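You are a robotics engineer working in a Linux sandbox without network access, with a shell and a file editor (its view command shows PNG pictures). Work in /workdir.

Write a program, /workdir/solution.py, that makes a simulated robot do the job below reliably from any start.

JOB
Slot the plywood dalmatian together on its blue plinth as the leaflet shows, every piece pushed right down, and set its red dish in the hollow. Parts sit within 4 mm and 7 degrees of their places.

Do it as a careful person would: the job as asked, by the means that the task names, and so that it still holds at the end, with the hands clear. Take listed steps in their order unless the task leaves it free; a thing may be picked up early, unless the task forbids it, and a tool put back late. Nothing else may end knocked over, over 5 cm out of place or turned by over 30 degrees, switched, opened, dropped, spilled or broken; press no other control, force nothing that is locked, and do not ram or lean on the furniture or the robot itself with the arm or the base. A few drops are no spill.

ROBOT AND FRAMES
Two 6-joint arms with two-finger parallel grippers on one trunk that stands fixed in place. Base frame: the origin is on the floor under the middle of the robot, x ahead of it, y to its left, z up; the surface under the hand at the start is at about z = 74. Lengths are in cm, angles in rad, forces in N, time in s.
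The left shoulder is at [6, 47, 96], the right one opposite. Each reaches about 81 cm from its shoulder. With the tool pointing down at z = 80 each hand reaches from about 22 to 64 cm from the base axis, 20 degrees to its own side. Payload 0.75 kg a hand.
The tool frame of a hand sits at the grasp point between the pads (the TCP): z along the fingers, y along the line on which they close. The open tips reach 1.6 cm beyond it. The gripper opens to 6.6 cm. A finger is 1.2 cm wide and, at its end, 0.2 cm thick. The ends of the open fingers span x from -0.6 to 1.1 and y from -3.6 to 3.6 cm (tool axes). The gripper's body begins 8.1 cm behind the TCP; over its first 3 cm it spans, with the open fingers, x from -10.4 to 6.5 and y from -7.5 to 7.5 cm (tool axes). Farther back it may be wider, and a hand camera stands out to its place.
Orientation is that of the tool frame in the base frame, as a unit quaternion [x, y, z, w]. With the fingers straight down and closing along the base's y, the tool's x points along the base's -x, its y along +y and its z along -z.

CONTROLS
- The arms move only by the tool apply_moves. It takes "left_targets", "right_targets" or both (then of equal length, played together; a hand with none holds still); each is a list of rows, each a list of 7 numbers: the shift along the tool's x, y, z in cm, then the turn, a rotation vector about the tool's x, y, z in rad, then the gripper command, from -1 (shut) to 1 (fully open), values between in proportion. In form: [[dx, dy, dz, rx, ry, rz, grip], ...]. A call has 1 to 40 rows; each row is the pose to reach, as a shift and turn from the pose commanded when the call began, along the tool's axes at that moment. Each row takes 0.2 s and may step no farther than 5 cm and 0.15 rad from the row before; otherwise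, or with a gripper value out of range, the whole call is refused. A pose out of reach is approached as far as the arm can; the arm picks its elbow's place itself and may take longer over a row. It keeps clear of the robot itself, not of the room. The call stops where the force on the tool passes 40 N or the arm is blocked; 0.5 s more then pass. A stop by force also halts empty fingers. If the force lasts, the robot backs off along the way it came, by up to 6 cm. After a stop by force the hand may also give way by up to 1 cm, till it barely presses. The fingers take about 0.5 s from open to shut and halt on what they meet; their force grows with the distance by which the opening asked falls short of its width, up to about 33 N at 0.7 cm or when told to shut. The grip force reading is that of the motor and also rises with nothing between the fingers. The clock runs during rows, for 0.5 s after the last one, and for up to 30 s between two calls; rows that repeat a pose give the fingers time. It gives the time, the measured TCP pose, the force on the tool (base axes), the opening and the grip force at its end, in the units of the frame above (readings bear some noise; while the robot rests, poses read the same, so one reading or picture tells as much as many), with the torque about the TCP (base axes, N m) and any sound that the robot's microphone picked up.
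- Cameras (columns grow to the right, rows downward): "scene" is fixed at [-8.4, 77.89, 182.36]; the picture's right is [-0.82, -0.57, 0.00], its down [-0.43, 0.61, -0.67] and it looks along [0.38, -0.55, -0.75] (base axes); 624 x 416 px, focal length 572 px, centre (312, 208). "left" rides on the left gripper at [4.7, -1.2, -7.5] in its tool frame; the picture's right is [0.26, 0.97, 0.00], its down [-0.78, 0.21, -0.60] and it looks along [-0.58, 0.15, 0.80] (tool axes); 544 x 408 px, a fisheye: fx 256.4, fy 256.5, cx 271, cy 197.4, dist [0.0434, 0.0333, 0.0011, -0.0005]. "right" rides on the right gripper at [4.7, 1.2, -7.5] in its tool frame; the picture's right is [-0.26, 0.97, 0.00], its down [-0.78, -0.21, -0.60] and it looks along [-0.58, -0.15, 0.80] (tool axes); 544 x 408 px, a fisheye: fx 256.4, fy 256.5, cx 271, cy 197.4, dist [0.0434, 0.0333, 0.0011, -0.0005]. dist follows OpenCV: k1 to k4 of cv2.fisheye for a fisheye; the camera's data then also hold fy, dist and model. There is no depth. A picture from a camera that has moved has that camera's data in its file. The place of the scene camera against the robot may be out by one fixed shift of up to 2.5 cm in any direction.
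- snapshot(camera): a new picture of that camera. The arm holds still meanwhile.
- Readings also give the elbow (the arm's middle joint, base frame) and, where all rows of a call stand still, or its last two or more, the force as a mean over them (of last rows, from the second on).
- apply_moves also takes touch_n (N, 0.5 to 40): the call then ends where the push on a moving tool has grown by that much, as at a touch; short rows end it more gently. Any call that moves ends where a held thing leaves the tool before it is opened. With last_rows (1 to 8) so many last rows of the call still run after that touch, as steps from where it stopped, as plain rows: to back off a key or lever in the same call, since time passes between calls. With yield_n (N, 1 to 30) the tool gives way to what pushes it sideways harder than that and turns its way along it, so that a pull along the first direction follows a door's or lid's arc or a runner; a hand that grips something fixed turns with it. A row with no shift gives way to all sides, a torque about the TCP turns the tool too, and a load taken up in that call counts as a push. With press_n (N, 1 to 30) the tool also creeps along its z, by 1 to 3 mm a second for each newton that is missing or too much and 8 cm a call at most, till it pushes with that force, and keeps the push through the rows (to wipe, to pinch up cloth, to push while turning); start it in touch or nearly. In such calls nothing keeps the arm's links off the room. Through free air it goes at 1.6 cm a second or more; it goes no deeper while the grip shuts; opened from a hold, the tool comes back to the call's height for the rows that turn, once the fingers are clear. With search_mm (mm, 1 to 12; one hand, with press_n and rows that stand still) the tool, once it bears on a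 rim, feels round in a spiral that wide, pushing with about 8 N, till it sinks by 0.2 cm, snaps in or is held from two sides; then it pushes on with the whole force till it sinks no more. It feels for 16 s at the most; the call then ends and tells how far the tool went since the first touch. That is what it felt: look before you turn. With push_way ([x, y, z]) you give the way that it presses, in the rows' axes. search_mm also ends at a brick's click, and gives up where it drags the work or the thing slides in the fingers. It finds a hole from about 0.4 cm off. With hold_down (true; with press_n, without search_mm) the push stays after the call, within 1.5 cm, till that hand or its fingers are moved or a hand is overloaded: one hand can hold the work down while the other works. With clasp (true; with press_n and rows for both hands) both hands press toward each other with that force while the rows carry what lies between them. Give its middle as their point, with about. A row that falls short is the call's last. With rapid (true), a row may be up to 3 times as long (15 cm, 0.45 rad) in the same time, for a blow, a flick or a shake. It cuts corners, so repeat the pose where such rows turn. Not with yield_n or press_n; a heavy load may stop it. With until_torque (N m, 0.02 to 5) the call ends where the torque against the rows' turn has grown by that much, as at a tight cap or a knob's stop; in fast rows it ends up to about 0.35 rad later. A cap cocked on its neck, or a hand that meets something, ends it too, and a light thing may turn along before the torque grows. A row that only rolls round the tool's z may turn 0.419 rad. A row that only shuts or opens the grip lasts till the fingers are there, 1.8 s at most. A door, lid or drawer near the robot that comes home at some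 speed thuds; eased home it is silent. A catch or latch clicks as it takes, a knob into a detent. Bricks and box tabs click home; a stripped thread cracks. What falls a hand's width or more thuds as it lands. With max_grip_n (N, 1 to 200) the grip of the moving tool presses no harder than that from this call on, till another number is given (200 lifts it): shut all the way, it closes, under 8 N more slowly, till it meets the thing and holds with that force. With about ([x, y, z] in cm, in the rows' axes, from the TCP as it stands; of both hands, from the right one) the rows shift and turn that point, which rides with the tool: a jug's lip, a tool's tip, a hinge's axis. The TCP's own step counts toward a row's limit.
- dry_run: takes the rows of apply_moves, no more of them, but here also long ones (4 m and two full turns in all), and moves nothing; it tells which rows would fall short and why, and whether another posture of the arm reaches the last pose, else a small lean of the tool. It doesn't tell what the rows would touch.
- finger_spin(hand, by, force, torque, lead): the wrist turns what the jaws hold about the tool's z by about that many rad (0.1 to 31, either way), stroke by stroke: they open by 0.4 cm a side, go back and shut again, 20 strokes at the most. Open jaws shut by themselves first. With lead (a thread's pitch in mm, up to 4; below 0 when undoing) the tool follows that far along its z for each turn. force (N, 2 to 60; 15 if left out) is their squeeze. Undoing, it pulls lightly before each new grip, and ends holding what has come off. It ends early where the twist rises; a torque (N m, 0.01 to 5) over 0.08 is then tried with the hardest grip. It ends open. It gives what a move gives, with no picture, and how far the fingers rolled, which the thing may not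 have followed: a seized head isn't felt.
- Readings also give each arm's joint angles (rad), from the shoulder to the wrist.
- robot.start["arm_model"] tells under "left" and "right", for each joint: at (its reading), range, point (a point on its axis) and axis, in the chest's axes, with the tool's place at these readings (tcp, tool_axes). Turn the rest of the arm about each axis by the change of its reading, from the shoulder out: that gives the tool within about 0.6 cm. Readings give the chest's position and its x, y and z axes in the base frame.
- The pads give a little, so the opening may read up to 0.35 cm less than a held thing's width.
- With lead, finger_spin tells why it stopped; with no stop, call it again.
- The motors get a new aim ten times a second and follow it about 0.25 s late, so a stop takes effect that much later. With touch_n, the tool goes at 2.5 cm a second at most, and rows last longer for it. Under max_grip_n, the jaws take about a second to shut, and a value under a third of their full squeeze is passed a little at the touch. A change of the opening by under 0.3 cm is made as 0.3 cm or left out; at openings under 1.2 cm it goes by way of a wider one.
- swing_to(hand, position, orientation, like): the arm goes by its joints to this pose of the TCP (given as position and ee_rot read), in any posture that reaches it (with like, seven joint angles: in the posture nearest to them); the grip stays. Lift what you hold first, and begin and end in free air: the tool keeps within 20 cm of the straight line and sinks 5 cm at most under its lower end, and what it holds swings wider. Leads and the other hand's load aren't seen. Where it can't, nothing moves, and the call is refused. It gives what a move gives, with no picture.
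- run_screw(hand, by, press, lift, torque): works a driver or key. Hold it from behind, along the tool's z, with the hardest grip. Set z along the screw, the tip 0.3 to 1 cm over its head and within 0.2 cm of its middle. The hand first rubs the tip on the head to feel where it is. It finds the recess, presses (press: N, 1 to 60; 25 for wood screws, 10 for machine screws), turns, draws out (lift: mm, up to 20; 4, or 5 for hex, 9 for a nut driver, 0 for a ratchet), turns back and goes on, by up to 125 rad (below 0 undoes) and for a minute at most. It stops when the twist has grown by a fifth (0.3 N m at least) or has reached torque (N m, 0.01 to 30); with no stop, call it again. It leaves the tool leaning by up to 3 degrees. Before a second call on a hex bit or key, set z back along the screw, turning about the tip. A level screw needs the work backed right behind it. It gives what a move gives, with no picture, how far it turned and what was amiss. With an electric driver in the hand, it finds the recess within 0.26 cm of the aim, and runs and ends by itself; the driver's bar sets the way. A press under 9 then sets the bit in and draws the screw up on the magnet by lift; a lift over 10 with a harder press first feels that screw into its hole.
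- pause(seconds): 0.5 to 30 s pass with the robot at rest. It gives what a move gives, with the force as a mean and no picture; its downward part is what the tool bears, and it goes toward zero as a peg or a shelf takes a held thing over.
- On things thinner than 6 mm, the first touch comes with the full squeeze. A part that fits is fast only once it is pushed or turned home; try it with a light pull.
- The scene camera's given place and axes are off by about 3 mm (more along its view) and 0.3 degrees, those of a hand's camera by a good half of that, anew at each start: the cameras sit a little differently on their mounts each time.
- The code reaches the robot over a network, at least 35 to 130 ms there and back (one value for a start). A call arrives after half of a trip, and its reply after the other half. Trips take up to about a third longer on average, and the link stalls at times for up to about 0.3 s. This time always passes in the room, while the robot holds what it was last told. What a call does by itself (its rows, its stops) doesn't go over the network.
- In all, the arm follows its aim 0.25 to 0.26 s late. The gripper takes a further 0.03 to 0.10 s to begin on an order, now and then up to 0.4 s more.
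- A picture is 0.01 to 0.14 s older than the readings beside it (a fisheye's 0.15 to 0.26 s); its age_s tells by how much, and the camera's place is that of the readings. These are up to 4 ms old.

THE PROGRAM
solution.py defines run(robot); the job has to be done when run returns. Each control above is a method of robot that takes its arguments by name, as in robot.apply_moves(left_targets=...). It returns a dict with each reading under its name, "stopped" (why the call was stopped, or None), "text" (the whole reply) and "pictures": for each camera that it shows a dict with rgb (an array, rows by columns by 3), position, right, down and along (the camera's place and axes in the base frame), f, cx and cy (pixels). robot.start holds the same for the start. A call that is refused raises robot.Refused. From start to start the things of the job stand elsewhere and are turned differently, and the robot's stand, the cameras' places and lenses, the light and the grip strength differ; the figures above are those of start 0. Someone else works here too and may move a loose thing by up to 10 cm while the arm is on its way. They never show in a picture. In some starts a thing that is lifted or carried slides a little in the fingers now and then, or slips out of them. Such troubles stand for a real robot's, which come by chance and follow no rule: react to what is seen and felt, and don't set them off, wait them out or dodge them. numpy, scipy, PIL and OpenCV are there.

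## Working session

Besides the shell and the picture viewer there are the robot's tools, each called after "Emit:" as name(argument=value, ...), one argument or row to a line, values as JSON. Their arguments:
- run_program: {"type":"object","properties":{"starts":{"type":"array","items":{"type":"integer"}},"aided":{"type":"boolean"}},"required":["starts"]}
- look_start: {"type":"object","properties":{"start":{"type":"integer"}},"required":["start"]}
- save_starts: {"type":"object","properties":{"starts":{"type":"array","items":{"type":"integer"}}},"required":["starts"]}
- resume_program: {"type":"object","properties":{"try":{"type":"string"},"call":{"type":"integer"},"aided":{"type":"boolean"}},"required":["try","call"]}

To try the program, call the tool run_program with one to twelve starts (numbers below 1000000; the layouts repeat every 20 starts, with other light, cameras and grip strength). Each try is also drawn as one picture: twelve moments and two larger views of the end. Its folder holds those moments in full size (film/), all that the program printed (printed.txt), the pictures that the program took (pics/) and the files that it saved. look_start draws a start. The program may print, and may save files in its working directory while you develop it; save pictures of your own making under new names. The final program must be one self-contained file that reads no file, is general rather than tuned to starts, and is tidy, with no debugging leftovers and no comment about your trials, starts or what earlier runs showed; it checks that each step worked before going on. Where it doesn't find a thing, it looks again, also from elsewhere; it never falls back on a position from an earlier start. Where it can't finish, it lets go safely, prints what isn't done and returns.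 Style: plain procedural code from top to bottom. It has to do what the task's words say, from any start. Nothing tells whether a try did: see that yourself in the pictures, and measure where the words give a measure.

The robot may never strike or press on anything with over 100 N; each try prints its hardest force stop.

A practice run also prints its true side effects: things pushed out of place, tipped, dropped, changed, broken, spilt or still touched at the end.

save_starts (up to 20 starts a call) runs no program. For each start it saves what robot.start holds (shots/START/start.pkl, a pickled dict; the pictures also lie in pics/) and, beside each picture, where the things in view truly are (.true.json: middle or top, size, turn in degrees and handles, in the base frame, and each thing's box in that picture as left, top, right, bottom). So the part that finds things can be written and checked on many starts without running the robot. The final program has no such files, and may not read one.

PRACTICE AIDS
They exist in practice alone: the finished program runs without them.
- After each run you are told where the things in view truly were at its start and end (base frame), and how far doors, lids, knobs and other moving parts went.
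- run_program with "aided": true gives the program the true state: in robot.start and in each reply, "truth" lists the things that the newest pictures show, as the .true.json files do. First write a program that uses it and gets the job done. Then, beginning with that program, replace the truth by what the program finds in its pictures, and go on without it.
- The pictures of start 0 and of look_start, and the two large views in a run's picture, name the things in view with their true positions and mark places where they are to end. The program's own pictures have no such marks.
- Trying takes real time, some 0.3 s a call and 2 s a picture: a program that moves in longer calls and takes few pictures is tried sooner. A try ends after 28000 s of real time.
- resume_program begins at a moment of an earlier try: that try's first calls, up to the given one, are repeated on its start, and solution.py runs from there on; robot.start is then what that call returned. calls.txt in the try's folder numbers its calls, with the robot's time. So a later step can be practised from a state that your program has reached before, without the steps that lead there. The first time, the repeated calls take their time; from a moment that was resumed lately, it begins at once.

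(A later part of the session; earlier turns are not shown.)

```bash
cd /workdir; cat dev/p3_parts.py dev/p4_motion.py dev/p5_world.py
```

```text
# ---------------------------------------------------------------- the kit

def pairs(text):
    return [tuple(float(x) for x in pair.split(',')) for pair in text.split()]


def mirrored(text):
    """A symmetric outline from its right half."""
    half = pairs(text)
    return half + [(-u, v) for u, v in reversed(half) if u > 0]


def slot(u, mouth, floor):
    """A chamfered slot in an outline that runs anticlockwise."""
    s = np.sign(floor - mouth)
    return [(u - 0.36 * s, mouth), (u - 0.215 * s, mouth + 0.28 * s), (u - 0.215 * s, floor),
            (u + 0.215 * s, floor), (u + 0.215 * s, mouth + 0.28 * s), (u + 0.36 * s, mouth)]


def spots(text, colour='spot'):
    """Ellipses, each given by its middle, its two radii and the angle of the first."""
    return [(circle(0, 0, 1) * (a, b) @ turn('z', angle)[:2, :2].T + (u, v), colour)
            for u, v, a, b, angle in pairs(text)]


def plywood(outline, face='white', marks=()):
    return make_shape(outline, 0.4, face, 'cut', marks)


def dish_shape():
    """A round slab with the rim drawn on it, over a slightly wider foot."""
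    top = make_shape(circle(0, 0, 2.15, 32), 2.4, 'dish rim', 'dish', [(circle(0, 0, 1.85, 32), 'dish')], faces=1)
    foot = make_shape(circle(0, 0, 2.28, 32), 0.8, 'dish', 'dish', faces=1)
    return dict(top, feet=[(foot, -0.8)], points=np.r_[top['points'], foot['points'] - (0, 0, 1.6)],
                ways=np.r_[top['ways'], foot['ways']])


SHAPES = {
    'front legs': plywood(mirrored(
        '.95,6.75 1.12,6.65 1.2,6.45 1.2,2.25 .96,1.97 .9,1.83 .9,1.15 1.25,1.15 1.25,.31 1.45,0 2.44,0 2.65,.31 '
        '2.65,1.15 3,1.15 3,1.75 2.86,2.04 2.6,2.28 2.6,7.5 2.7,8 2.7,9.62 2.64,10 2.37,10.5 1.96,10.81 1.41,10.95 '
        '.36,10.95 .215,10.67 .215,9.15'),
        marks=spots('1.9,3.57,.28,.34,166 -1.89,5.15,.33,.39,12 1.69,7.75,.33,.39,122 -1.5,9.13,.42,.49,105')),
    'hind legs': plywood(mirrored(
        '.41,6.75 .61,6.56 .77,5.94 1.06,5.38 1.34,5.09 1.7,4.78 1.7,2.3 1.4,2.01 1.3,1.85 1.3,1.15 1.7,1.15 1.7,.31 '
        '1.9,0 2.9,0 3.1,.31 3.1,1.15 3.5,1.15 3.5,1.74 3.42,1.97 3.28,2.11 2.9,2.3 2.9,5.63 3.06,6.07 3.22,6.73 '
        '3.29,7.57 3.23,8.38 3.02,9.14 2.71,9.73 2.21,10.19 2.09,10.47 1.95,10.66 1.66,10.87 1.31,10.95 .36,10.95 '
        '.215,10.67 .215,9.15'),
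        marks=spots('-2.29,3.75,.29,.34,101 2,6.75,.42,.49,9 -2,8.13,.5,.59,170 1.4,9.54,.33,.39,51')),
    'backbone': plywood(
        pairs('-11,6.4 -10.62,2.37 -9.45,0') + slot(-6, 0, 2) + slot(7.2, 0, 2) + pairs('10.8,0 10.98,2.85 10.78,3')
        + slot(9.4, 3, 1.6) + pairs('7.87,3 7.6,3.9 7.4,4')
        + [p for u in (5, 2.8, 0.6, -1.6, -3.8) for p in slot(u, 4, 2)] + pairs('-5.8,4 -6.54,6.2 -6.7,6.4')
        + slot(-8.4, 6.4, 5),
        marks=spots('-.54,1,.41,.49,63 3.86,1,.41,.49,175 8.35,1.22,.33,.38,129 -4.92,1.2,.41,.49,131 '
                    '-9.21,2,.5,.59,42 1.66,2.6,.33,.39,29 -2.73,2.8,.33,.39,99 6.06,2.82,.33,.39,138 '
                    '-7.42,4.4,.41,.49,97')),
    'large rib': plywood(mirrored(
        '.215,3 .215,.28 .36,0 1.19,0 1.63,.07 2.05,.24 2.35,.46 2.69,.9 2.86,1.35 2.9,1.66 2.9,4.2 2.86,4.63 '
        '2.68,5.14 2.4,5.49 2.05,5.77 1.61,5.95 1.21,6'),
        marks=spots('-1.49,1.61,.33,.39,106 1.8,2.41,.5,.59,144 -.2,4,.25,.29,45 -1.7,4.2,.55,.64,58 1.2,5,.38,.44,7')),
    'small rib': plywood(mirrored(
        '.215,1.8 .215,.28 .36,0 1.2,.02 1.56,.15 1.74,.29 1.99,.62 2.1,1 2.1,3.3 2.04,3.68 1.81,4.06 1.46,4.31 '
        '1.15,4.4'),
        marks=spots('-1.2,1.41,.37,.44,175 1.09,3.01,.46,.54,164 -.8,3.6,.25,.29,89')),
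    'collar': plywood(mirrored(
        '.215,1.2 .215,.28 .36,0 1.2,0 1.78,.17 2,.4 2.17,.72 2.3,1.2 2.3,3.93 2.15,4.49 1.98,4.75 1.71,4.96 1.3,5.1 '
        '.36,5.1 .215,4.82 .215,3.9'), 'red', spots('1.4,2.58,.3,.3,0 -1.4,2.58,.3,.3,0', 'stud')),
    'rump': plywood(mirrored(
        '.215,1.8 .215,.28 .36,0 1.72,0 2.19,.16 2.46,.42 2.59,.74 2.59,2.47 2.47,2.94 1.56,5.08 1.34,5.33 1.07,5.46 '
        '.73,5.5 .36,5.5 .215,5.22 .215,4.4'),
        marks=spots('1.59,1.02,.29,.34,99 -1.4,2.01,.5,.59,128 1.19,3.21,.33,.39,6')),
    'tail': plywood(
        pairs('-1.55,.15 -1.43,0') + slot(-0.47, 0, 1.25)
        + pairs('.95,0 1.09,.1 1.09,2 1.33,2.73 1.48,3.27 1.55,3.98 1.54,4.44 1.39,5.19 1.17,5.69 .77,6.38 .45,6.6 '
                '.24,6.59 .06,6.48 .02,6.27 .33,5.73 .52,5.25 .59,4.68 .5,3.98 .39,3.6 .15,3.1 -.31,2.5 -.63,2.2 '
                '-.93,2.01 -1.49,1.96 -1.55,1.78'),
        marks=spots('.63,3,.34,.4,73 1.04,4.58,.26,.3,166 .45,6.15,.42,.42,0')),
    'head': plywood(
        pairs('-3.83,4.43 -3.9,4.06 -3.89,3.27 -3.77,2.92 -3.51,2.66 -3.28,2.56 -2.9,2.53 -.95,2.53 -.62,2.32 -.49,2 '
              '-.49,0') + slot(1.92, 0, 1.4)
        + pairs('3.52,0 3.52,3.11 3.59,3.41 3.79,3.77 3.9,4.48 3.78,5.11 3.42,5.74 2.88,6.21 2.18,6.52')
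        + slot(1.53, 6.58, 5) + pairs('.5,6.51 -.2,6.2 -.66,5.83 -1.12,5.14 -1.31,4.94 -1.51,4.85')
        + slot(-2.27, 4.84, 4.34) + pairs('-3.21,4.84 -3.46,4.78 -3.69,4.62'),
        marks=spots('1.01,1.64,.42,.5,20 -.88,3.34,.21,.25,120 2.92,3.63,.42,.5,97 -3.6,4.26,.45,.5,153 .03,5.03,.32,.32,0')),
    'bone': plywood(mirrored(
        '.215,1.4 .215,1 .36,.75 1.6,.75 1.65,.3 1.9,.06 2.25,0 2.6,.1 2.9,.4 3,.78 2.9,1.15 2.7,1.45 2.9,1.75 3,2.12 '
        '2.9,2.5 2.6,2.8 2.25,2.9 1.9,2.84 1.65,2.6 1.6,2.15'), 'tan'),
    'ears': plywood(mirrored(
        '.215,1.95 .215,1.07 .36,.8 1.26,.8 1.4,.67 1.68,.26 2,.02 2.6,0 2.79,.11 3,.43 3.13,.87 3.19,1.43 3.13,2.11 '
        '2.98,2.77 2.65,3.49 2.35,3.85 2.06,4.06 1.7,4.1 1.43,4.04 1.14,4.1'), 'black'),
    'dish': dish_shape(),
    'plinth': make_shape(
        rectangle(0, 0, 30, 13), 2.8, 'blue', 'blue side',
        [(rectangle(u, side * v, 0.68, 1.68), 'blue slot') for u, v in ((-6.4, 1.95), (6.8, 2.4)) for side in (1, -1)]
        + [(circle(-11.17, -3.29, 2.35, 32), 'hollow')], 0.3),
    'rack': make_shape(rectangle(0, 0, 24, 21), 2.4, 'wood', 'wood side', step=0.3)}

UPRIGHT = turn('x', 90)

# Each rack's pieces, with their places (u, v) on it.
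RACKS = {
    'left rack': {'hind legs': (-7.2, 8.25), 'front legs': (1.0, 8.25), 'rump': (8.2, 8.25),
                  'large rib a': (-7.15, 0.75), 'small rib a': (0.85, 0.75), 'large rib b': (8.1, 0.75),
                  'ears': (-7.2, -6.75), 'large rib c': (1.05, -6.75), 'small rib b': (8.2, -6.75)},
    'right rack': {'backbone': (0.0, 8.25), 'head': (-6.2, 0.75), 'tail': (2.2, 0.75), 'collar': (8.45, 0.75),
                   'bone': (-6.25, -6.75), 'dish': (5.0, -5.8)}}


def kind_of(name):
    return name[:-2] if 'rib' in name else name.split()[-1] if 'rack' in name else name


def racked(rack, name):
    """A piece's pose on its rack."""
    u, v = RACKS[rack][name]
    return pose((u, v, 1.2)) if name == 'dish' else pose((u, v, 0), UPRIGHT)


# The leaflet's steps. For each piece: its place (u, z) on the plinth and the pieces that it slots into.
STEPS = {
    'dish': (-11.17, 2.0, ()),
    'front legs': (-6.4, 0.25, ()),
    'hind legs': (6.8, 0.25, ()),
    'backbone': (-0.4, 7.4, ('front legs', 'hind legs')),
    'large rib a': (-4.2, 6.4, ('backbone',)),
    'large rib b': (-2.0, 6.4, ('backbone',)),
    'large rib c': (0.2, 6.4, ('backbone',)),
    'small rib a': (2.4, 7.6, ('backbone',)),
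    'small rib b': (4.6, 7.6, ('backbone',)),
    'collar': (-8.8, 11.2, ('backbone',)),
    'rump': (9.0, 7.2, ('backbone',)),
    'tail': (9.47, 10.35, ('rump',)),
    'head': (-10.72, 13.7, ('collar',)),
    'bone': (-12.99, 16.64, ('head',)),
    'ears': (-9.19, 16.75, ('head',))}

# For each kind of piece: the points (u, v) that have to meet their slots, and the heights above its place at
# which it can catch on a rim: first where the two slots' mouths meet, then where a mouth meets a slot's floor.
JOINTS = {
    'dish': ([(2, 0), (0, 2), (-2, 0), (0, -2)], [0.6]), 'front legs': ([(-1.95, 0), (1.95, 0)], [1.15]),
    'hind legs': ([(-2.4, 0), (2.4, 0)], [1.15]), 'backbone': ([(-6, 2), (7.2, 2)], [3.8, 2.0]),
    'large rib': ([(0, 3)], [5.0, 3.0, 2.0]), 'small rib': ([(0, 1.8)], [3.8, 2.0]),
    'collar': ([(0, 1.2)], [2.6, 1.4]), 'rump': ([(0, 1.8)], [3.2, 1.8]), 'tail': ([(-0.47, 1.25)], [2.35, 1.25]),
    'head': ([(1.92, 1.4)], [2.6, 1.4]), 'bone': ([(0, 1.4)], [1.15, 0.65]), 'ears': ([(0, 1.95)], [2.73, 1.58])}
LENGTHWISE = ('backbone', 'tail', 'head')
HOLLOW_V = -3.29

# Where the fingertips go on each kind of piece: (u, v, the way along u that the wrist leans).
GRIPS = {
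    'front legs': [(0.3, 7.8, 1)], 'hind legs': [(0.3, 7.8, 1)], 'large rib': [(1.2, 3.6, 1)],
    'small rib': [(1.1, 2.2, 1)], 'collar': [(1.1, 2.7, 1)], 'rump': [(1.0, 3.1, 1)], 'ears': [(1.5, 1.7, 1)],
    'bone': [(2.0, 1.55, 1)], 'head': [(0.3, 3.8, -1), (2.2, 3.8, 1)], 'tail': [(1.2, 3.3, -1), (0.5, 3.3, 1)],
    'backbone': [(0.2, 1.65, -1), (-2.0, 1.65, -1), (-6.9, 4.0, -1), (-1.2, 1.65, 1), (3.2, 1.65, 1), (5.5, 1.65, 1)]}
FINGERTIP = np.array([0.45, 0.0, 1.65])


def seated(name, way=1):
    """A piece's pose on the plinth; a piece that stands across the dog may face either way."""
    u, z = STEPS[name][:2]
    if name == 'dish':
        return pose((u, HOLLOW_V, z), turn('z', way))
    return pose((u, 0, z), UPRIGHT if name in LENGTHWISE else turn('z', 90 * way) @ UPRIGHT)


def joint_points(name):
    return np.array([(u, v, 0) for u, v in JOINTS[kind_of(name)][0]])


def joint_frame(name):
    return pose(joint_points(name).mean(0))


def hand_for(name):
    return 'left' if name in RACKS['left rack'] else 'right'


# ---------------------------------------------------------------- moving the soft arms

ARMS = {}
FULL_OPENING = 6.6
FRICTION_LAG = np.array([5, 12, 5, 3, 3, 5]) * 1e-3
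LEAST_MOVE = np.array([1.5, 2, 2, 3, 3, 3]) * 1e-3
JOINT_NOISE = np.array([2, 2.5, 5, 3, 4, 3]) * 1e-3
STIFFNESS = np.array([63, 200, 200, 40, 70, 20]) * 100


def note_readings(reply):
    for hand in HANDS:
        arm = ARMS[hand]
        arm['read'] = pose(reply[hand + '_position'], Rot.from_quat(reply[hand + '_ee_rot']).as_matrix())
        arm['q'] = joints_for(hand, arm['read'])
        arm['opening'] = reply[hand + '_gripper_width']


def start_arms(start):
    """Each joint rests off its command by a sag, and by a lag against the way it moved: 'trail' learns both."""
    for hand in HANDS:
        ARMS[hand] = {'grip': FULL_OPENING, 'trail': np.c_[np.zeros(6), FRICTION_LAG], 'residue': np.eye(4),
                      'trail doubt': np.tile(np.diag([8e-3, 2e-3]) ** 2, (6, 1, 1)), 'way': np.zeros(6),
                      'midplane': 0.0}
    note_readings(start)
    for arm in ARMS.values():
        arm['command'] = arm['q'].copy()


def learn_trail(arm, moved, travel):
    arm['trail doubt'] += np.diag([1.2e-2, 2e-3]) ** 2 * min(travel, 0.5) + np.diag([8e-4, 2e-4]) ** 2
    for j in np.nonzero(moved)[0]:
        h, P = np.array([1, -arm['way'][j]]), arm['trail doubt'][j]
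        gain = P @ h / (h @ P @ h + JOINT_NOISE[j] ** 2)
        arm['trail'][j] += gain * (arm['q'][j] - arm['command'][j] - h @ arm['trail'][j])
        P -= np.outer(gain, h @ P)
    arm['trail'][:, 1] = np.clip(arm['trail'][:, 1], 0.6 * FRICTION_LAG, 1.7 * FRICTION_LAG)


def send(robot, hand, commands, **options):
    """Plays these joint commands, split into rows that are short enough. Tells whether they ran to their end."""
    arm = ARMS[hand]
    rows = [arm['command']]
    for q in commands:
        d = gap(chain(hand, rows[-1])[0], chain(hand, q)[0])
        n = int(max(np.linalg.norm(d[:3]) / 4, np.linalg.norm(d[3:]) / 0.12)) + 1
        rows += list(np.linspace(rows[-1], q, n + 1)[1:])
    grip = float(np.clip(2 * arm['grip'] / FULL_OPENING - 1, -1, 1))
    for first in range(1, len(rows), 40):
        base = chain(hand, arm['command'])[0]
        targets = [gap(base, chain(hand, q)[0]).tolist() + [grip] for q in rows[first:first + 40]]
        reply = robot.apply_moves(**{hand + '_targets': targets}, **options)
        note_readings(reply)
        arm['command'] = rows[first:first + 40][-1]
        if reply['stopped'] or 'as far as' in reply['text']:
            arm['command'], arm['trail'][:, 0] = arm['q'].copy(), 0
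            arm['trail doubt'][:, 0, 0] += 12e-3 ** 2
            return False
    return True


def follow(robot, hand, path, free=True, **options):
    """Moves the joints through these readings, leading each joint by its sag and lag."""
    arm = ARMS[hand]
    sag, lag = arm['trail'].T
    begin = last = arm['q']
    commands, slid = [arm['command']], np.zeros(6)
    for q in path:
        moves = np.abs(q - last) > LEAST_MOVE
        way = np.where(moves, np.sign(q - last), arm['way'])
        lead = np.where(moves, way * lag - sag, commands[-1] - last)
        if (way != arm['way']).any():
            commands.append(np.where(way != arm['way'], last + lead, commands[-1]))
        slid = np.where(way == arm['way'], slid, 0) + moves * np.abs(q - last)
        last, arm['way'] = np.where(moves, q, last), way
        commands.append(np.where(moves, q + lead, commands[-1]))
    arrived = send(robot, hand, commands[1:] + commands[-1:], **options)
    if arrived and free:
        slid = np.minimum(slid, np.abs(arm['q'] - begin) + 0.02 * (len(path) > 1))
        learn_trail(arm, slid > 3e-3, np.abs(arm['q'] - begin)[:3].sum())
    return arrived


def shove(robot, hand, path):
    """Moves the joints through these readings against a load, adding what level force the fingertips need."""
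    arm, force = ARMS[hand], np.zeros(2)
    sag, lag = arm['trail'].T
    for q in path + path[-1:] * 2:
        T, points, axes = chain(hand, q)
        lever = np.cross(axes, apply(T, FINGERTIP) - points)[:, :2]
        give = lever / STIFFNESS[:, None]
        arm['way'] = np.where(np.abs(q - arm['q']) > LEAST_MOVE, np.sign(q - arm['q']), arm['way'])
        command = q + arm['way'] * lag - sag + give @ force
        if not send(robot, hand, list(np.linspace(arm['command'], command, 4)[1:]) + [command]):
            return
        miss = apply(T, FINGERTIP) - apply(arm['read'], FINGERTIP)
        force += 0.8 * np.linalg.solve(lever.T @ give + 0.06 * np.eye(2), miss[:2])
        DEBUG('   shove', miss, force, FORCE(hand))
        if np.linalg.norm(force) > 24 or abs(miss[2]) > 1.1 or (q is path[-1] and np.linalg.norm(miss[:2]) < 0.3):
            return


def set_grip(robot, hand, opening, **options):
    ARMS[hand]['grip'] = opening
    send(robot, hand, [ARMS[hand]['command']], **options)


# ---------------------------------------------------------------- where things are

# One Kalman filter holds each arm's joint and tool offsets and each board's x, y and yaw.
BLOCK = {'left': np.arange(0, 12), 'right': np.arange(12, 24), 'plinth': np.arange(24, 27),
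         'left rack': np.arange(27, 30), 'right rack': np.arange(30, 33)}
BOARDS = ('plinth', 'left rack', 'right rack')
ARM_SIGMA = np.r_[0.02, 0.025, 0.035, 0.05, 0.05, 0.04, spread(0.4, 0.6)]
BODY_SWAY = np.r_[0.15, 0.04, 0.02, np.radians([0.3, 0.1, 0.2])]
MODEL_NOISE = spread(0.07, 0.15)
WORLD = {}
PIECES = {}


def start_world():
    WORLD.update(x=np.zeros(33), P=np.diag(np.r_[ARM_SIGMA, ARM_SIGMA, np.ones(9)] ** 2), known=set(),
                 front=0.0, back=np.inf, hand=None)
    PIECES.clear()
    PIECES.update({name: {'on': rack, 'pose': racked(rack, name), 'astray': False}
                   for rack in RACKS for name in RACKS[rack]})
    for hand in HANDS:
        q = joints_for(hand, leaning((40, -15 * SENSE[hand], 85), 180, 0))
        update_world(lambda x: (true_tool(hand, q, x) - chain(hand, q)[0])[:3, 3], BLOCK[hand], np.eye(3) * 0.7 ** 2)


def true_tool(hand, q, x=None):
    offsets = (WORLD['x'] if x is None else x)[BLOCK[hand]]
    return chain(hand, q + offsets[:6])[0] @ nudge(offsets[6:])


def tool_now(hand):
    """The tool's true pose, including what the last picture showed beyond the model."""
    return true_tool(hand, ARMS[hand]['q']) @ ARMS[hand]['residue']


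def joints_to(hand, T):
    """The joint readings at which the tool truly has this pose."""
    offsets = WORLD['x'][BLOCK[hand]]
    return joints_for(hand, T @ inv(nudge(offsets[6:]) @ ARMS[hand]['residue'])) - offsets[:6]


def flat_pose(board, place):
    """The pose of a board that lies on the table at this place (x, y, yaw), or at these places."""
    x, y, yaw = np.moveaxis(place, -1, 0)
    T = np.zeros(x.shape + (4, 4)) + pose((0, 0, TABLE_Z + SHAPES[kind_of(board)]['high'][2]))
    T[..., 0, 3], T[..., 1, 3] = x, y
    T[..., 0, 0], T[..., 1, 1], T[..., 1, 0], T[..., 0, 1] = np.cos(yaw), np.cos(yaw), np.sin(yaw), -np.sin(yaw)
    return T


def board_pose(board, x=None):
    return flat_pose(board, (WORLD['x'] if x is None else x)[BLOCK[board]])


def pose_of(name):
    if name in BOARDS:
        return board_pose(name)
    on = PIECES[name]['on']
    return (tool_now(on) if on in HANDS else board_pose(on)) @ PIECES[name]['pose']


def pieces_on(holder):
    return [name for name, piece in PIECES.items() if piece['on'] == holder]


def things(boards=BOARDS, hands=()):
    """The names of these boards and of the pieces on them and in these hands."""
    return ([name for board in boards if board in WORLD['known'] for name in [board] + pieces_on(board)]
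            + [name for hand in hands for name in pieces_on(hand)])


def bodies_of(names):
    return [(SHAPES[kind_of(name)], pose_of(name)) for name in names]


def slopes(function, x, columns):
    J = np.zeros((len(function(x)), len(x)))
    J[:, columns] = np.array([function(x + 1e-5 * np.eye(len(x))[k]) - function(x) for k in columns]).T / 1e-5
    return J


def update_world(misfit, columns, noise):
    """An iterated Kalman update toward misfit(x) = 0. Gives how surprising the measurement was."""
    prior, P = WORLD['x'], WORLD['P']
    x = prior
    for _ in range(3):
        J = slopes(misfit, x, columns)
        S = J @ P @ J.T + noise
        news = -misfit(x) - J @ (prior - x)
        gain = P @ J.T @ np.linalg.inv(S)
        x, before = prior + gain @ news, x
        if np.abs(x - before).max() < 2e-3:
            break
    WORLD.update(x=x, P=P - gain @ S @ gain.T)
    return news @ np.linalg.solve(S, news)


def loosen(board, cm, degrees, at=None):
    """Adds doubt to a board's pose, and sets it if it is given."""
    k = BLOCK[board]
    WORLD['P'][k, k] += np.array([cm, cm, np.radians(degrees)]) ** 2
    if at is not None:
        WORLD['x'][k] = at


def take_view(robot, hand):
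    arm = ARMS[hand]
    picture = robot.snapshot(camera=hand)['pictures'][hand]
    if 'mount' not in arm:
        arm['mount'] = inv(arm['read']) @ camera_pose(picture)
    return dict(make_view(picture, arm['mount'], arm['opening']), hand=hand, q=arm['q'])


def camera_now(hand):
    return tool_now(hand) @ ARMS[hand]['mount']


def share_found(result, members, least=25):
    return result['hits'][members].sum() / max(result['count'][members].sum(), least)


def register(view, board, slack=None, camera=None):
    """Fits a board with its pieces to a view and learns from it. Gives the fit, or None if they aren't there.

    slack: for some pieces, how far each may be off its pose on the board. One piece may be missing altogether.
    """
    hand, names = view['hand'], things(hands=[view['hand']])
    wanted = [names.index(name) for name in things([board])]
    columns = np.r_[BLOCK[hand], BLOCK[board]]

    def tool_on_board(x):
        return inv(board_pose(board, x)) @ true_tool(hand, view['q'], x)

    expected = tool_on_board(WORLD['x'])
    J = slopes(lambda x: gap(expected, tool_on_board(x)), WORLD['x'], columns)
    sigma = 1.5 * np.sqrt(np.diag(J @ WORLD['P'] @ J.T)) + spread(0.2, 0.6)
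    dog = [names.index(name) for name in pieces_on(board) if board == 'plinth' and STEPS[name][2]]
    loose = [(board_pose(board) @ pose((0, 0, 9)), dog, BODY_SWAY)] if dog else []
    loose += [(pose_of(name) @ joint_frame(name), [names.index(name)], play) for name, play in (slack or {}).items()]
    fits = []
    for search, wider in [(False, 1)] * int(camera is not None or sigma[:3].max() < 0.5) + [(True, 1), (True, 1.6)]:
        result = fit(view, camera_now(hand) if camera is None else camera, sigma * wider, bodies_of(names), wanted,
                     loose, search)
        fits.append((2 * result['hits'].sum() - result['count'].sum() - 15 * wider, result))
        if share_found(result, wanted) > 0.7:
            break
    result = max(fits, key=lambda item: item[0])[1]
    worst = max(wanted[1:], key=lambda k: result['count'][k] - 2 * result['hits'][k], default=None)
    if max(share_found(result, wanted, 50), share_found(result, [k for k in wanted if k != worst], 100)) < 0.58:
        return None
    seen = inv(board_pose(board)) @ result['camera'] @ inv(ARMS[hand]['mount'])
    result.update(names=names, board=board_pose(board))
    result['surprise'] = update_world(lambda x: gap(seen, tool_on_board(x)), columns,
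                                      result['doubt'][:6, :6] + np.diag(MODEL_NOISE ** 2))
    ARMS[hand]['residue'] = inv(tool_on_board(WORLD['x'])) @ seen
    return result


# ---------------------------------------------------------------- finding the boards

MAP_X, MAP_Y = np.arange(5, 90, 0.5), np.arange(-70, 70, 0.5)


def colour_masks(rgb):
    """Blue, wood and mat pixels, after taking out the colour cast that the mat shows."""
    log = np.log(cv2.GaussianBlur(rgb.astype(np.float32), (0, 0), 1.2) + 8)
    warm, cool = log[..., 0] - log[..., 1], log[..., 2] - log[..., 1]
    mat = (warm < -0.17) & (cool < 0.08)
    if mat.sum() > 3000:
        warm = warm - np.clip(np.median(warm[mat]) + 0.4, -0.1, 0.1)
        cool = cool - np.clip(np.median(cool[mat]) + 0.15, -0.1, 0.1)
    return {'plinth': (cool - warm > 0.4) & (cool > 0.13), 'rack': (warm > 0.1) & (warm < 0.6) & (cool < -0.22),
            'mat': (warm < -0.2) & (cool < 0.05)}


def map_points(z):
    return np.stack(np.meshgrid(MAP_X, MAP_Y, z, indexing='ij'), -1)[:, :, 0]


def from_above(view, camera, image, z):
    """An image of the view laid on the level z; not a number where the view doesn't show it."""
    pixels = to_pixels(view['picture'], apply(inv(camera), map_points(z)))
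    return np.where(read_at(view['free'].astype(np.float32), pixels) > 0.9,
                    read_at(image.astype(np.float32), pixels), np.nan)


def likely_places(view, board):
    """Poses (x, y, yaw) of the board at the patch of its colour and size, each way round."""
    kind = kind_of(board)
    masks = colour_masks(view['picture']['rgb'])
    other = masks['mat'] | masks['rack' if kind == 'plinth' else 'plinth']
    evidence = from_above(view, camera_now(view['hand']), masks[kind] * 1.2 - other * 0.8 - 0.2, TABLE_Z + 2)
    evidence = np.nan_to_num(evidence).astype(np.float32)
    if kind == 'rack':
        evidence[:, MAP_Y * SENSE[board.split()[0]] > 12] = 0
    half = SHAPES[kind]['high'][:2]
    offsets = np.stack(np.mgrid[-42:43, -42:43], -1) * 0.5
    best = (0.35 * 16 * half.prod(), None)
    for yaw in np.arange(0, 180, 3):
        beyond = (np.abs(offsets @ turn('z', yaw)[:2, :2]) - half).max(-1)
        score = (cv2.filter2D(evidence, -1, (beyond < 0).astype(np.float32))
                 - cv2.filter2D(np.maximum(evidence, 0), -1, ((beyond > 0.8) & (beyond < 3)).astype(np.float32)))
        i, j = np.unravel_index(score.argmax(), score.shape)
        best = max(best, (score[i, j], (MAP_X[i], MAP_Y[j], yaw)), key=lambda item: item[0])
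    if best[1] is None:
        return []
    x, y, yaw = best[1]
    return [np.array([x, y, np.radians(yaw + extra)]) for extra in np.arange(0, 360, 180 if kind == 'plinth' else 90)]


def detect(view, board):
    """Looks for a board anywhere in the view. Tells whether it was found beyond doubt."""
    camera, tries = camera_now(view['hand']), []
    for place in likely_places(view, board):
        T = flat_pose(board, place)
        pixels = to_pixels(view['picture'], apply(inv(camera) @ T, OUTER_POINTS[kind_of(board)]))
        if read_at(view['free'].astype(np.float32), pixels[None]).mean() < 0.8:
            return False
        bodies = [(SHAPES[kind_of(board)], T)]
        bodies += [(SHAPES[kind_of(name)], T @ PIECES[name]['pose']) for name in pieces_on(board)]
        result = fit(dict(view, pivot=inv(camera) @ T), camera, spread(1.2, 3.5), bodies, range(len(bodies)))
        as_before = board in WORLD['known'] and np.cos(place[2] - WORLD['x'][BLOCK[board]][2]) > 0.75
        tries.append((2 * result['hits'].sum() - result['count'].sum() + 25 * as_before, place, result))
    tries.sort(key=lambda item: -item[0])
    if not tries:
        return False
    score, place, result = tries[0]
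    if score < max(50, tries[1][0] + 20) or np.trace(result['doubt'][:3, :3]) > 0.7 ** 2:
        return False
    before = WORLD['x'].copy(), WORLD['P'].copy(), set(WORLD['known'])
    loosen(board, 5, 12, place)
    WORLD['known'].add(board)
    if register(view, board, camera=result['camera']) is None:
        WORLD['x'], WORLD['P'], WORLD['known'] = before
        return False
    return True


def find_table_ends(views):
    """The table's front edge and the leaflet's foot are where the mat between the racks begins and ends."""
    middle = np.mean([board_pose(rack)[:2, 3] for rack in RACKS], 0)
    lane = np.abs(MAP_Y - middle[1]) < 12
    points = map_points(TABLE_Z)[:, lane]
    seen, mat = np.zeros((2, len(MAP_X)))
    for view in views:
        camera = true_tool(view['hand'], view['q']) @ ARMS[view['hand']]['mount']
        laid = from_above(view, camera, colour_masks(view['picture']['rgb'])['mat'], TABLE_Z)[:, lane]
        hidden = cast(camera[:3, 3], unit(points - camera[:3, 3]).reshape(-1, 3), bodies_of(things()))[2] >= 0
        laid[hidden.reshape(laid.shape)] = np.nan
        seen, mat = seen + np.isfinite(laid).sum(1), mat + np.nansum(laid, 1)
    score = np.r_[0, np.cumsum(2 * mat / (seen + 5) - 0.9 * seen / (seen + 5) - 0.1)]
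    k = np.searchsorted(MAP_X, middle[0])
    WORLD['front'], WORLD['back'] = MAP_X[score[:k].argmin()], MAP_X[k + score[k:].argmax() - 1]
```

```bash
cd /workdir; cat dev/p6_plan.py dev/p7_push.py
```

```text
# ---------------------------------------------------------------- reach and room

JOINT_RANGE = np.array([(-3, 3), (-1.7, 1.19), (0, 2.8), (-2.8, 2.8), (0.25, 2.15), (-2.9, 2.9)])
HAND_BOXES = [((2.8, -3.5, -11), (7.0, 3.5, -6.8)), ((-10.4, -7.5, -11.1), (6.5, 7.5, -8.1)),
              ((-5, -5, -25), (5, 5, -11))]
FINGER_BOXES = [((-0.25, -0.55, 0.9), (1.05, 0.55, 1.7)), ((-0.7, -1, -0.3), (1.35, 1, 0.9)),
                ((-1.3, -1.55, -1.7), (1.7, 1.55, -0.3)), ((-1.8, -2.1, -3.2), (2.1, 2.1, -1.7)),
                ((-2.8, -3.6, -8.1), (2.8, 3.6, -3.2))]
OUT_OF_REACH = 300
CORNERS = np.array([(x, y, z) for x in (0, 1) for y in (0, 1) for z in (0, 1)])


def raised(T, cm):
    return pose((0, 0, cm)) @ T


def spare_reach(hand, T):
    """How much farther the arm could stretch at this pose, or these poses; negative if a joint can't do it."""
    q = joints_to(hand, T)
    spare = spare_room(hand, T @ inv(nudge(WORLD['x'][BLOCK[hand]][6:])))
    return np.where(((q > JOINT_RANGE[:, 0]) & (q < JOINT_RANGE[:, 1])).all(-1), spare, np.minimum(spare, 0) - 5)


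def outer_points(kind):
    shape = SHAPES[kind]
    if kind in ('plinth', 'rack'):
        u, v = np.meshgrid(*np.linspace(shape['low'], shape['high'], 16).T[:2])
        return np.c_[u.ravel(), v.ravel(), np.full(u.size, shape['high'][2])]
    line = along_outline(shape['outline'], 0.8)[0]
    return np.c_[line, np.full(len(line), 1.2 if kind == 'dish' else 0)]


OUTER_POINTS = {kind: outer_points(kind) for kind in SHAPES}


def cloud_of(placed):
    """Points on these (name, pose) pairs."""
    return np.concatenate([apply(T, OUTER_POINTS[kind_of(name)]) for name, T in placed] + [[(0, 0, -999)]])


def cloud_now():
    return cloud_of([(name, pose_of(name)) for name in things()])


def finger_boxes(opening):
    return [(np.add(low, (0, -opening / 2, 0)), np.add(high, (0, opening / 2, 0))) for low, high in FINGER_BOXES]


def distance(T, boxes, cloud):
    """The least distance from these boxes, given in the frame T, to the points."""
    low, high = np.array(boxes, float).transpose(1, 0, 2)
    points = apply(inv(T), cloud)[:, None]
    beyond = np.maximum(low - points, points - high)
    return (np.linalg.norm(np.maximum(beyond, 0), axis=2) + np.minimum(beyond.max(2), 0)).min()


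def off_leaflet(points):
    return 0.9 * (WORLD['back'] - points[..., 0]) + 0.43 * (points[..., 2] - TABLE_Z)


def room(T, boxes, cloud):
    """The least distance from these boxes, given in the frame T, to the points, the table and the leaflet."""
    corners = apply(T, np.concatenate([low + CORNERS * np.subtract(high, low) for low, high in boxes]))
    return min(distance(T, boxes, cloud), corners[:, 2].min() - TABLE_Z, off_leaflet(corners).min())


def room_now(hand, T, cloud):
    """The room round the hand and what it holds, were the tool at T."""
    least = room(T, HAND_BOXES + finger_boxes(ARMS[hand]['opening']), cloud)
    for name in pieces_on(hand):
        shape = SHAPES[kind_of(name)]
        least = min(least, room(T @ PIECES[name]['pose'], [(shape['low'], shape['high'])], cloud))
    return least


def within_reach(hand, T):
    """The pose, drawn level toward the shoulder as far as the arm needs."""
    T = T.copy()
    for _ in range(60):
        if spare_stretch(hand, T) > 0.7:
            break
        T[:2, 3] -= 0.5 * unit(wrist_of(hand, T)[:2])
    return T


def clear_above(hand, T, cm):
    """The lowest pose, at least this far above T, that the arm reaches with room round the hand."""
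    cloud = cloud_now()
    for height in cm + np.arange(12):
        above = within_reach(hand, raised(T, height))
        if room(above, HAND_BOXES + finger_boxes(ARMS[hand]['grip']), cloud) > -0.3:
            break
    return above


def straight(hand, A, B, step=2.0):
    """Joint readings along the straight line from one true pose of the tool to another."""
    d = gap(A, B)
    n = int(max(np.linalg.norm(d[:3]) / step, np.linalg.norm(d[3:]) / 0.1)) + 1
    return [joints_to(hand, A @ nudge(d * k / n)) for k in range(1, n + 1)]


def go(robot, hand, T, step=2.0, **options):
    return follow(robot, hand, straight(hand, tool_now(hand), T, step), **options)


def travel(robot, hand, goal):
    """Goes up, across and down to the goal, as low as keeps the hand and its load clear of things."""
    start, cloud = tool_now(hand), cloud_now()
    ends = [(T[:3, 3], room_now(hand, T, cloud)) for T in (start, goal)]
    best = (-np.inf, None)
    for height in max(start[2, 3], goal[2, 3]) + np.array([0, 2, 4, 7, 10, 14, 18]):
        A, B = (within_reach(hand, raised(T, height - T[2, 3])) for T in (start, goal))
        a, b = joints_to(hand, A), joints_to(hand, B)
        n = int(max(np.abs(b - a)[:3].max() / 0.06, np.abs(b - a).max() / 0.11)) + 1
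        path = straight(hand, start, A) + list(np.linspace(a, b, n + 1)[1:]) + straight(hand, B, goal)
        spare = min(room_now(hand, T, cloud) - min([2.5] + [gone + 0.2 * np.linalg.norm(T[:3, 3] - at) - 0.3
                                                            for at, gone in ends])
                    for T in (true_tool(hand, q) for q in path))
        best = max(best, (spare, path), key=lambda item: item[0])
        if spare > 0:
            break
    arrived = follow(robot, hand, best[1])
    if arrived and np.linalg.norm(gap(goal, tool_now(hand))[:3]) > 1.2:
        go(robot, hand, goal)
    return np.linalg.norm(gap(goal, tool_now(hand))[:3]) < 1.5


def glide(robot, hand, T, points, hop=0.0, **options):
    """A short slow move that brings these points of the tool where they are with the tool at T.

    A slight turn is left as it is. With a hop the tool comes from that far above, so that its joints go on
    without turning back when it is lowered next.
    """
    now, pivot = tool_now(hand), pose(np.mean(points, 0))
    d = gap(now @ pivot, T @ pivot)
    allowed = 0.015 / np.ptp(points, axis=0).max(initial=2)
    d[3:] *= np.clip(1 - allowed / max(np.linalg.norm(d[3:]), 1e-9), 0, 1)
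    T = now @ pivot @ nudge(d) @ inv(pivot)
    path = straight(hand, now, raised(T, hop), 0.6 if hop else 0.25)
    return follow(robot, hand, path + (straight(hand, raised(T, hop), T, 0.25) if hop else []), **options)


def settle(robot, hand, T, points, tolerance, tries=4, **options):
    """Corrects until these points of the tool are within the tolerance of where they are with the tool at T."""
    for attempt in range(tries):
        miss = apply(T, points) - apply(tool_now(hand), points)
        if np.abs(miss * (1, 1, 0.4)).max() < tolerance * (1 + attempt / tries):
            return
        glide(robot, hand, T, points, **options)


# ---------------------------------------------------------------- choosing grips

def grips_for(name):
    """Poses of the tool in the piece's own axes, each with its tilt."""
    if name == 'dish':
        tools = [(leaning((0, 0, 0.3), bearing, tilt), tilt) for bearing in range(0, 360, 20) for tilt in (10, 20, 30)]
    else:
        grips = GRIPS[kind_of(name)]
        grips = grips if name in LENGTHWISE else grips + [(-u, v, -way) for u, v, way in grips]
        tools = [(pose(rotation=UPRIGHT.T) @ leaning((u, 0, v), 90 - 90 * way, tilt), tilt)
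                 for u, v, way in grips for tilt in range(5, 55, 5)]
    return [(T @ pose(-FINGERTIP), tilt) for T, tilt in tools]


def lift_clear(name, grip):
    """How far above its grip the hand has to be for the fingertips to clear the piece."""
    top = 1.2 if name == 'dish' else SHAPES[kind_of(name)]['high'][1]
    tip = apply(grip, FINGERTIP)[2 if name == 'dish' else 1]
    return top - tip + 1.0


def ways_to_place(name):
    """The grips that suit both the rack and the dog so far, each with the piece's seat on the plinth."""
    hand, order = hand_for(name), list(STEPS)
    earlier = order[:order.index(name)]
    rack = PIECES[name]['on']
    on_rack = cloud_of([(other, pose_of(other)) for other in things([rack]) if other not in earlier + [name]])
    on_dog = cloud_of([(other, seated(other)) for other in earlier] + [('plinth', np.eye(4))])
    boxes = HAND_BOXES + FINGER_BOXES[3:]
    ways = []
    for grip, tilt in grips_for(name):
        T = pose_of(name) @ grip
        reach = min(spare_reach(hand, T), spare_reach(hand, raised(T, lift_clear(name, grip))))
        free = min(room(T, boxes, on_rack), distance(T, HAND_BOXES, cloud_of([(name, pose_of(name))])))
        for way in range(0, 360, 20) if name == 'dish' else (1,) if name in LENGTHWISE else (1, -1):
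            seat = seated(name, way)
            if free > 0.5 and reach > 0 and distance(seat @ grip, boxes, on_dog) > 0.5:
                ways.append({'grip': grip, 'seat': seat, 'tilt': tilt, 'reach': reach})
    return ways


def strain(name, way, plinth, spare=spare_reach):
    """How hard a way of placing the piece is for the arm, with the plinth at this pose or these poses."""
    reach = way['reach']
    for height in (0, JOINTS[kind_of(name)][1][0] + 1.2):
        reach = np.minimum(reach, spare(hand_for(name), plinth @ raised(way['seat'] @ way['grip'], height)))
    return (12 * np.exp(-np.maximum(reach, 0) / 2) + (OUT_OF_REACH - 20 * np.minimum(reach, 0)) * (reach < 0.5)
            + abs(way['tilt'] - 25) / 10 + 0.1 * abs(way['grip'][0, 3]))


def best_way(name):
    """The grip and seat that the arm reaches with most ease, or None."""
    plinth, racks = board_pose('plinth'), cloud_of([(other, pose_of(other)) for other in things(RACKS) if other != name])
    for way in sorted(ways_to_place(name), key=lambda way: strain(name, way, plinth)):
        if strain(name, way, plinth) < OUT_OF_REACH and room(plinth @ way['seat'] @ way['grip'], HAND_BOXES, racks) > 1:
            return way
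    return None


# ---------------------------------------------------------------- sliding the plinth within reach of both arms

PLACE_LOW, PLACE_STEP, PLACE_COUNT = np.array([14, -20, 0]), np.array([1, 1, np.pi / 36]), (54, 52, 72)
SPACE_LOW, SPACE_COUNT = np.array([-15, -55, TABLE_Z]), (120, 125, 30)
HEADINGS = 24
OVERHANG = 3.5
PUSH_HEIGHT = 1.5
STAND_OFF = 1.0
STRIDE = 1.5
NOWHERE = (150, 0, 0)
RACK_BLOCKS = np.concatenate([BLOCK[rack] for rack in RACKS])
PLAN = {}

# Where the shut fingertips may push on the plinth's sides: u, v and the outward bearing.
CONTACTS = ([(u, 6.5 * s, 90 * s) for u in (-13.3, -10, -7, -4.5, -2, 0, 2, 4.5, 7, 10, 13.3) for s in (1, -1)]
            + [(15 * s, v, 90 - 90 * s) for v in (-5.2, -2.6, 0, 2.6, 5.2) for s in (1, -1)])


def stance_for(out, along, roll=0):
    """The shut tool against a side that faces +x, its wrist leaning outward and along the side by these slopes."""
    T = leaning((0, 0, 0), bearing_of((out, along)), np.degrees(np.arctan(np.hypot(out, along))))
    T = T @ pose(rotation=turn('z', roll)) @ pose(-FINGERTIP)
    hull = apply(T, np.r_[FINGER_HULLS[0], FINGER_HULLS[0] * (1, -1, 1)])
    points = np.linspace(hull[:, None], hull[None], 50).reshape(-1, 3)
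    return pose((-points[points[:, 2] < 2.8 - PUSH_HEIGHT, 0].min(), 0, 0)) @ T


GOOD_STANCES = ([stance_for(out, s * along) for out, along in [(0.45, 0), (0.45, 0.5), (0.25, 0), (0.25, 0.3), (0.75, 0),
                                                                (0.25, 0.8), (0.8, 0.6)] for s in (1, -1)[:1 + (along > 0)]]
                + [stance_for(out, 0, roll) for out in (0.45, 0.25) for roll in (60, -60, 110, -110)])
STANCES = GOOD_STANCES + [stance_for(*slopes) for slopes in [(-0.01, 0), (0, 0.5), (0, -0.5), (-0.2, 0), (-0.2, 0.4),
                                                             (-0.2, -0.4), (-0.4, 0), (-0.4, 0.4), (-0.4, -0.4)]]
PUSHERS = [(hand, stance) for stance in STANCES for hand in HANDS]


def contact_pose(contact, off=0.0):
    """The frame of a contact on the plinth's side, x outward."""
    u, v, bearing = contact
    return pose((u, v, PUSH_HEIGHT - 1.4), turn('z', bearing)) @ pose((off, 0, 0))


def slide_of(contact, length):
    """How the plinth moves (u, v, yaw) when it is pushed that far at this contact."""
    u, v, bearing = contact
    force = -turn('z', bearing)[:2, 0]
    angle = length * (0.089 if bearing % 180 else 0.07) * np.tanh((u * force[1] - v * force[0]) / 11)
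    return np.r_[turn('z', np.degrees(angle / 2))[:2, :2] @ force * length * np.sinc(angle / 2 / np.pi), angle]


def shifted(places, slide):
    c, s = np.cos(places[..., 2]), np.sin(places[..., 2])
    return places + np.stack([c * slide[0] - s * slide[1], s * slide[0] + c * slide[1], 0 * c + slide[2]], -1)


def leeway(places):
    """How far the plinth at these places is from the racks, the leaflet and too much overhang."""
    x, y, yaw = places.T
    (a, b), (p, q) = SHAPES['plinth']['high'][:2], SHAPES['rack']['high'][:2]
    span = a * np.abs(np.cos(yaw)) + b * np.abs(np.sin(yaw))
    least = np.minimum(WORLD['back'] - x - span, x - WORLD['front'] - np.maximum(span - OVERHANG, 4))
    for rack in RACKS:
        rx, ry, turned = WORLD['x'][BLOCK[rack]]
        c, s = np.abs(np.cos(yaw - turned)), np.abs(np.sin(yaw - turned))
        apart = [np.abs((x - rx) * np.cos(angle) + (y - ry) * np.sin(angle)) - width for angle, width in [
            (yaw, a + p * c + q * s), (yaw + np.pi / 2, b + p * s + q * c),
            (turned, p + a * c + b * s), (turned + np.pi / 2, q + a * s + b * c)]]
        least = np.minimum(least, np.max(apart, 0))
    return least


def pusher_map():
    """For each outward heading and place of the fingertips, a bit for each pusher that can stand there."""
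    space = np.stack(np.indices(SPACE_COUNT), -1) + SPACE_LOW
    free = np.ones(SPACE_COUNT, bool)
    cells = np.round(cloud_of([(name, pose_of(name)) for name in things(RACKS)])[:-1] - SPACE_LOW).astype(int)
    free[tuple(np.clip(cells, 0, np.subtract(SPACE_COUNT, 1)).T)] = False
    clear = np.minimum(ndimage.distance_transform_edt(free), off_leaflet(space))
    nx, ny = SPACE_COUNT[0] - 40, SPACE_COUNT[1] - 40
    tips = space[20:-20, 20:-20, 0] + (0, 0, PUSH_HEIGHT)
    hull = np.concatenate([np.mgrid[[slice(a, b, 1j * (int((b - a) / 3) + 2)) for a, b in zip(*box)]].reshape(3, -1).T
                           for box in HAND_BOXES[:2] + FINGER_BOXES])
    bits = np.zeros((HEADINGS, nx, ny), np.int64)
    for heading in range(HEADINGS):
        for k, stance in enumerate(STANCES):
            T = pose(rotation=turn('z', heading * 360 / HEADINGS)) @ stance
            cells = np.unique(np.round(apply(T, hull) + (20, 20, PUSH_HEIGHT)).astype(int), axis=0)
            roomy = np.min([clear[i:i + nx, j:j + ny, max(z, 0)] for i, j, z in cells], 0) > 1.2
            tools = np.tile(T, (roomy.sum(), 1, 1))
            tools[:, :3, 3] += tips[roomy]
            for hand in HANDS:
                bits[heading][roomy] |= (spare_reach(hand, tools) > 1.2) * (1 << 2 * k + HANDS.index(hand))
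    return bits


def pushers_at(places, contact, off):
    bits = PLAN['bits']
    x, y, yaw = shifted(places, np.r_[contact_pose(contact, off)[:2, 3], np.radians(contact[2])]).T
    i, j = (np.clip(np.round(value - low - 20).astype(int), 0, n - 1)
            for value, low, n in zip((x, y), SPACE_LOW, bits.shape[1:]))
    return bits[np.round(yaw / (2 * np.pi) * HEADINGS).astype(int) % HEADINGS, i, j]


def strokes_from(places, loaded):
    """Every push from these places: the stroke, which places allow it, where it leads, its cost and its pushers."""
    dog = cloud_of([(name, seated(name)) for name in STEPS if loaded])
    at_first = leeway(places)
    for contact in CONTACTS:
        allowed = sum(3 << 2 * k for k, stance in enumerate(STANCES)
                      if distance(contact_pose(contact) @ stance, HAND_BOXES + FINGER_BOXES, dog) > 0.8)
        pushers = allowed & pushers_at(places, contact, STAND_OFF)
        k = np.nonzero(pushers)[0]
        pushers, before, cost = pushers[k], at_first[k], np.full(len(k), 8.0 + 7 * loaded)
        for length in STRIDE * np.arange(1, 9):
            after = shifted(places[k], slide_of(contact, length))
            pushers, spare = pushers & pushers_at(after, contact, 0), leeway(after)
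            cost = cost + 0.6 + (pushers % 4 ** len(GOOD_STANCES) == 0) + 2.5 * np.maximum(0.8 + 0.1 * length - spare, 0) ** 2
            good = (pushers > 0) & (spare > np.minimum(before - 0.1, 0))
            k, pushers, before, cost = k[good], pushers[good], spare[good], cost[good]
            yield (contact, length), k, after[good], cost, pushers


def blend(places):
    """The matrix that interpolates the plan's values to these places. The last value stands for blocked places."""
    at, numbers = (places - PLACE_LOW) / PLACE_STEP, PLAN['numbers']
    low = np.floor(at).astype(int)
    cells = np.array([numbers[np.ravel_multi_index((low + corner).T, PLACE_COUNT, mode=('clip', 'clip', 'wrap'))]
                      for corner in CORNERS]).T
    weights = np.array([np.abs(1 - corner - (at - low)).prod(1) for corner in CORNERS], np.float32).T * (cells >= 0)
    weights += 1e-5
    weights /= weights.sum(1, keepdims=True)
    return sparse.csr_matrix((weights.ravel(), cells.ravel() % (numbers.max() + 2), 8 * np.arange(len(places) + 1)),
                             (len(places), numbers.max() + 2))


def hardship(name, places):
    plinths, ways = flat_pose('plinth', places), PLAN['ways'][name]
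    return 7 * np.min([strain(name, way, plinths, spare_room) for way in ways] + [np.full(len(places), 3e3)], 0)


def plan_pushes(names):
    """For each of these steps and each place of the plinth, the least cost of all pushes and steps from there on."""
    places = np.indices(PLACE_COUNT).reshape(3, -1).T * PLACE_STEP + PLACE_LOW
    free = leeway(places) > 0
    places, numbers = np.r_[places[free], [NOWHERE]], np.where(free, np.cumsum(free) - 1, -1).astype(np.int32)
    PLAN.update(bits=pusher_map(), numbers=numbers, racks=WORLD['x'][RACK_BLOCKS], ways={}, before={}, after={},
                barred=[])
    value, made_for = 3 * np.maximum(1 - leeway(places), 0) ** 2, None
    for name in reversed(names):
        loaded = name != 'dish'
        if loaded != made_for:
            edges = [(k, blend(after), cost) for _, k, after, cost, _ in strokes_from(places, loaded) if len(k)]
            made_for = loaded
        PLAN['ways'][name], PLAN['after'][name] = ways_to_place(name)[::1 if loaded else 17], value
        value = value + hardship(name, places)
        for _ in range(12):
            previous = value.copy()
            for k, leads, cost in edges:
                value[k] = np.minimum(value[k], cost + leads @ value)
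            if (previous - value).max() < 2:
                break
        PLAN['before'][name] = value


def stroke_path(place, stroke, stance):
    """The tool's poses for a push: above its start, at its start, along it, drawn back, and above its end."""
    contact, length = stroke
    steps = round(length + 10 * abs(slide_of(*stroke)[2]))
    plinths = [flat_pose('plinth', shifted(place, slide_of(contact, s))) for s in np.linspace(0, length, steps + 1)]
    first, last = (plinths[k] @ contact_pose(contact, STAND_OFF) @ stance for k in (0, -1))
    return [raised(first, 3.5), first] + [T @ contact_pose(contact) @ stance for T in plinths] + [last, raised(last, 3)]


def next_push(name, last_hand):
    """The hand, stroke and stance of the best push before this step, or None if the plinth is best left alone."""
    places, value = WORLD['x'][None, BLOCK['plinth']], PLAN['before'][name]
    stay = hardship(name, places) + blend(places) @ PLAN['after'][name]
    options = []
    for stroke, k, after, cost, pushers in strokes_from(places, name != 'dish'):
        if len(k):
            cost = cost + blend(after) @ value
            options += [(cost[0] + 2 * (hand != last_hand) + 0.1 * number, hand, stroke, stance)
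                        for number, (hand, stance) in enumerate(PUSHERS) if pushers[0] >> number & 1 and cost < stay]
    racks = cloud_of([(other, pose_of(other)) for other in things(RACKS)])
    for cost, hand, stroke, stance in sorted(options, key=lambda option: option[0]):
        path = stroke_path(places[0], stroke, stance)
        if ((hand, stroke[0]) not in PLAN['barred'] and spare_reach(hand, np.array(path)).min() > 0.5
                and all(room(T, HAND_BOXES + FINGER_BOXES, racks) > 0.4 for T in path)):
            here = blend(places).indices
            value[here] = np.maximum(value[here], cost + 5)
            return hand, stroke, stance
    return None
```

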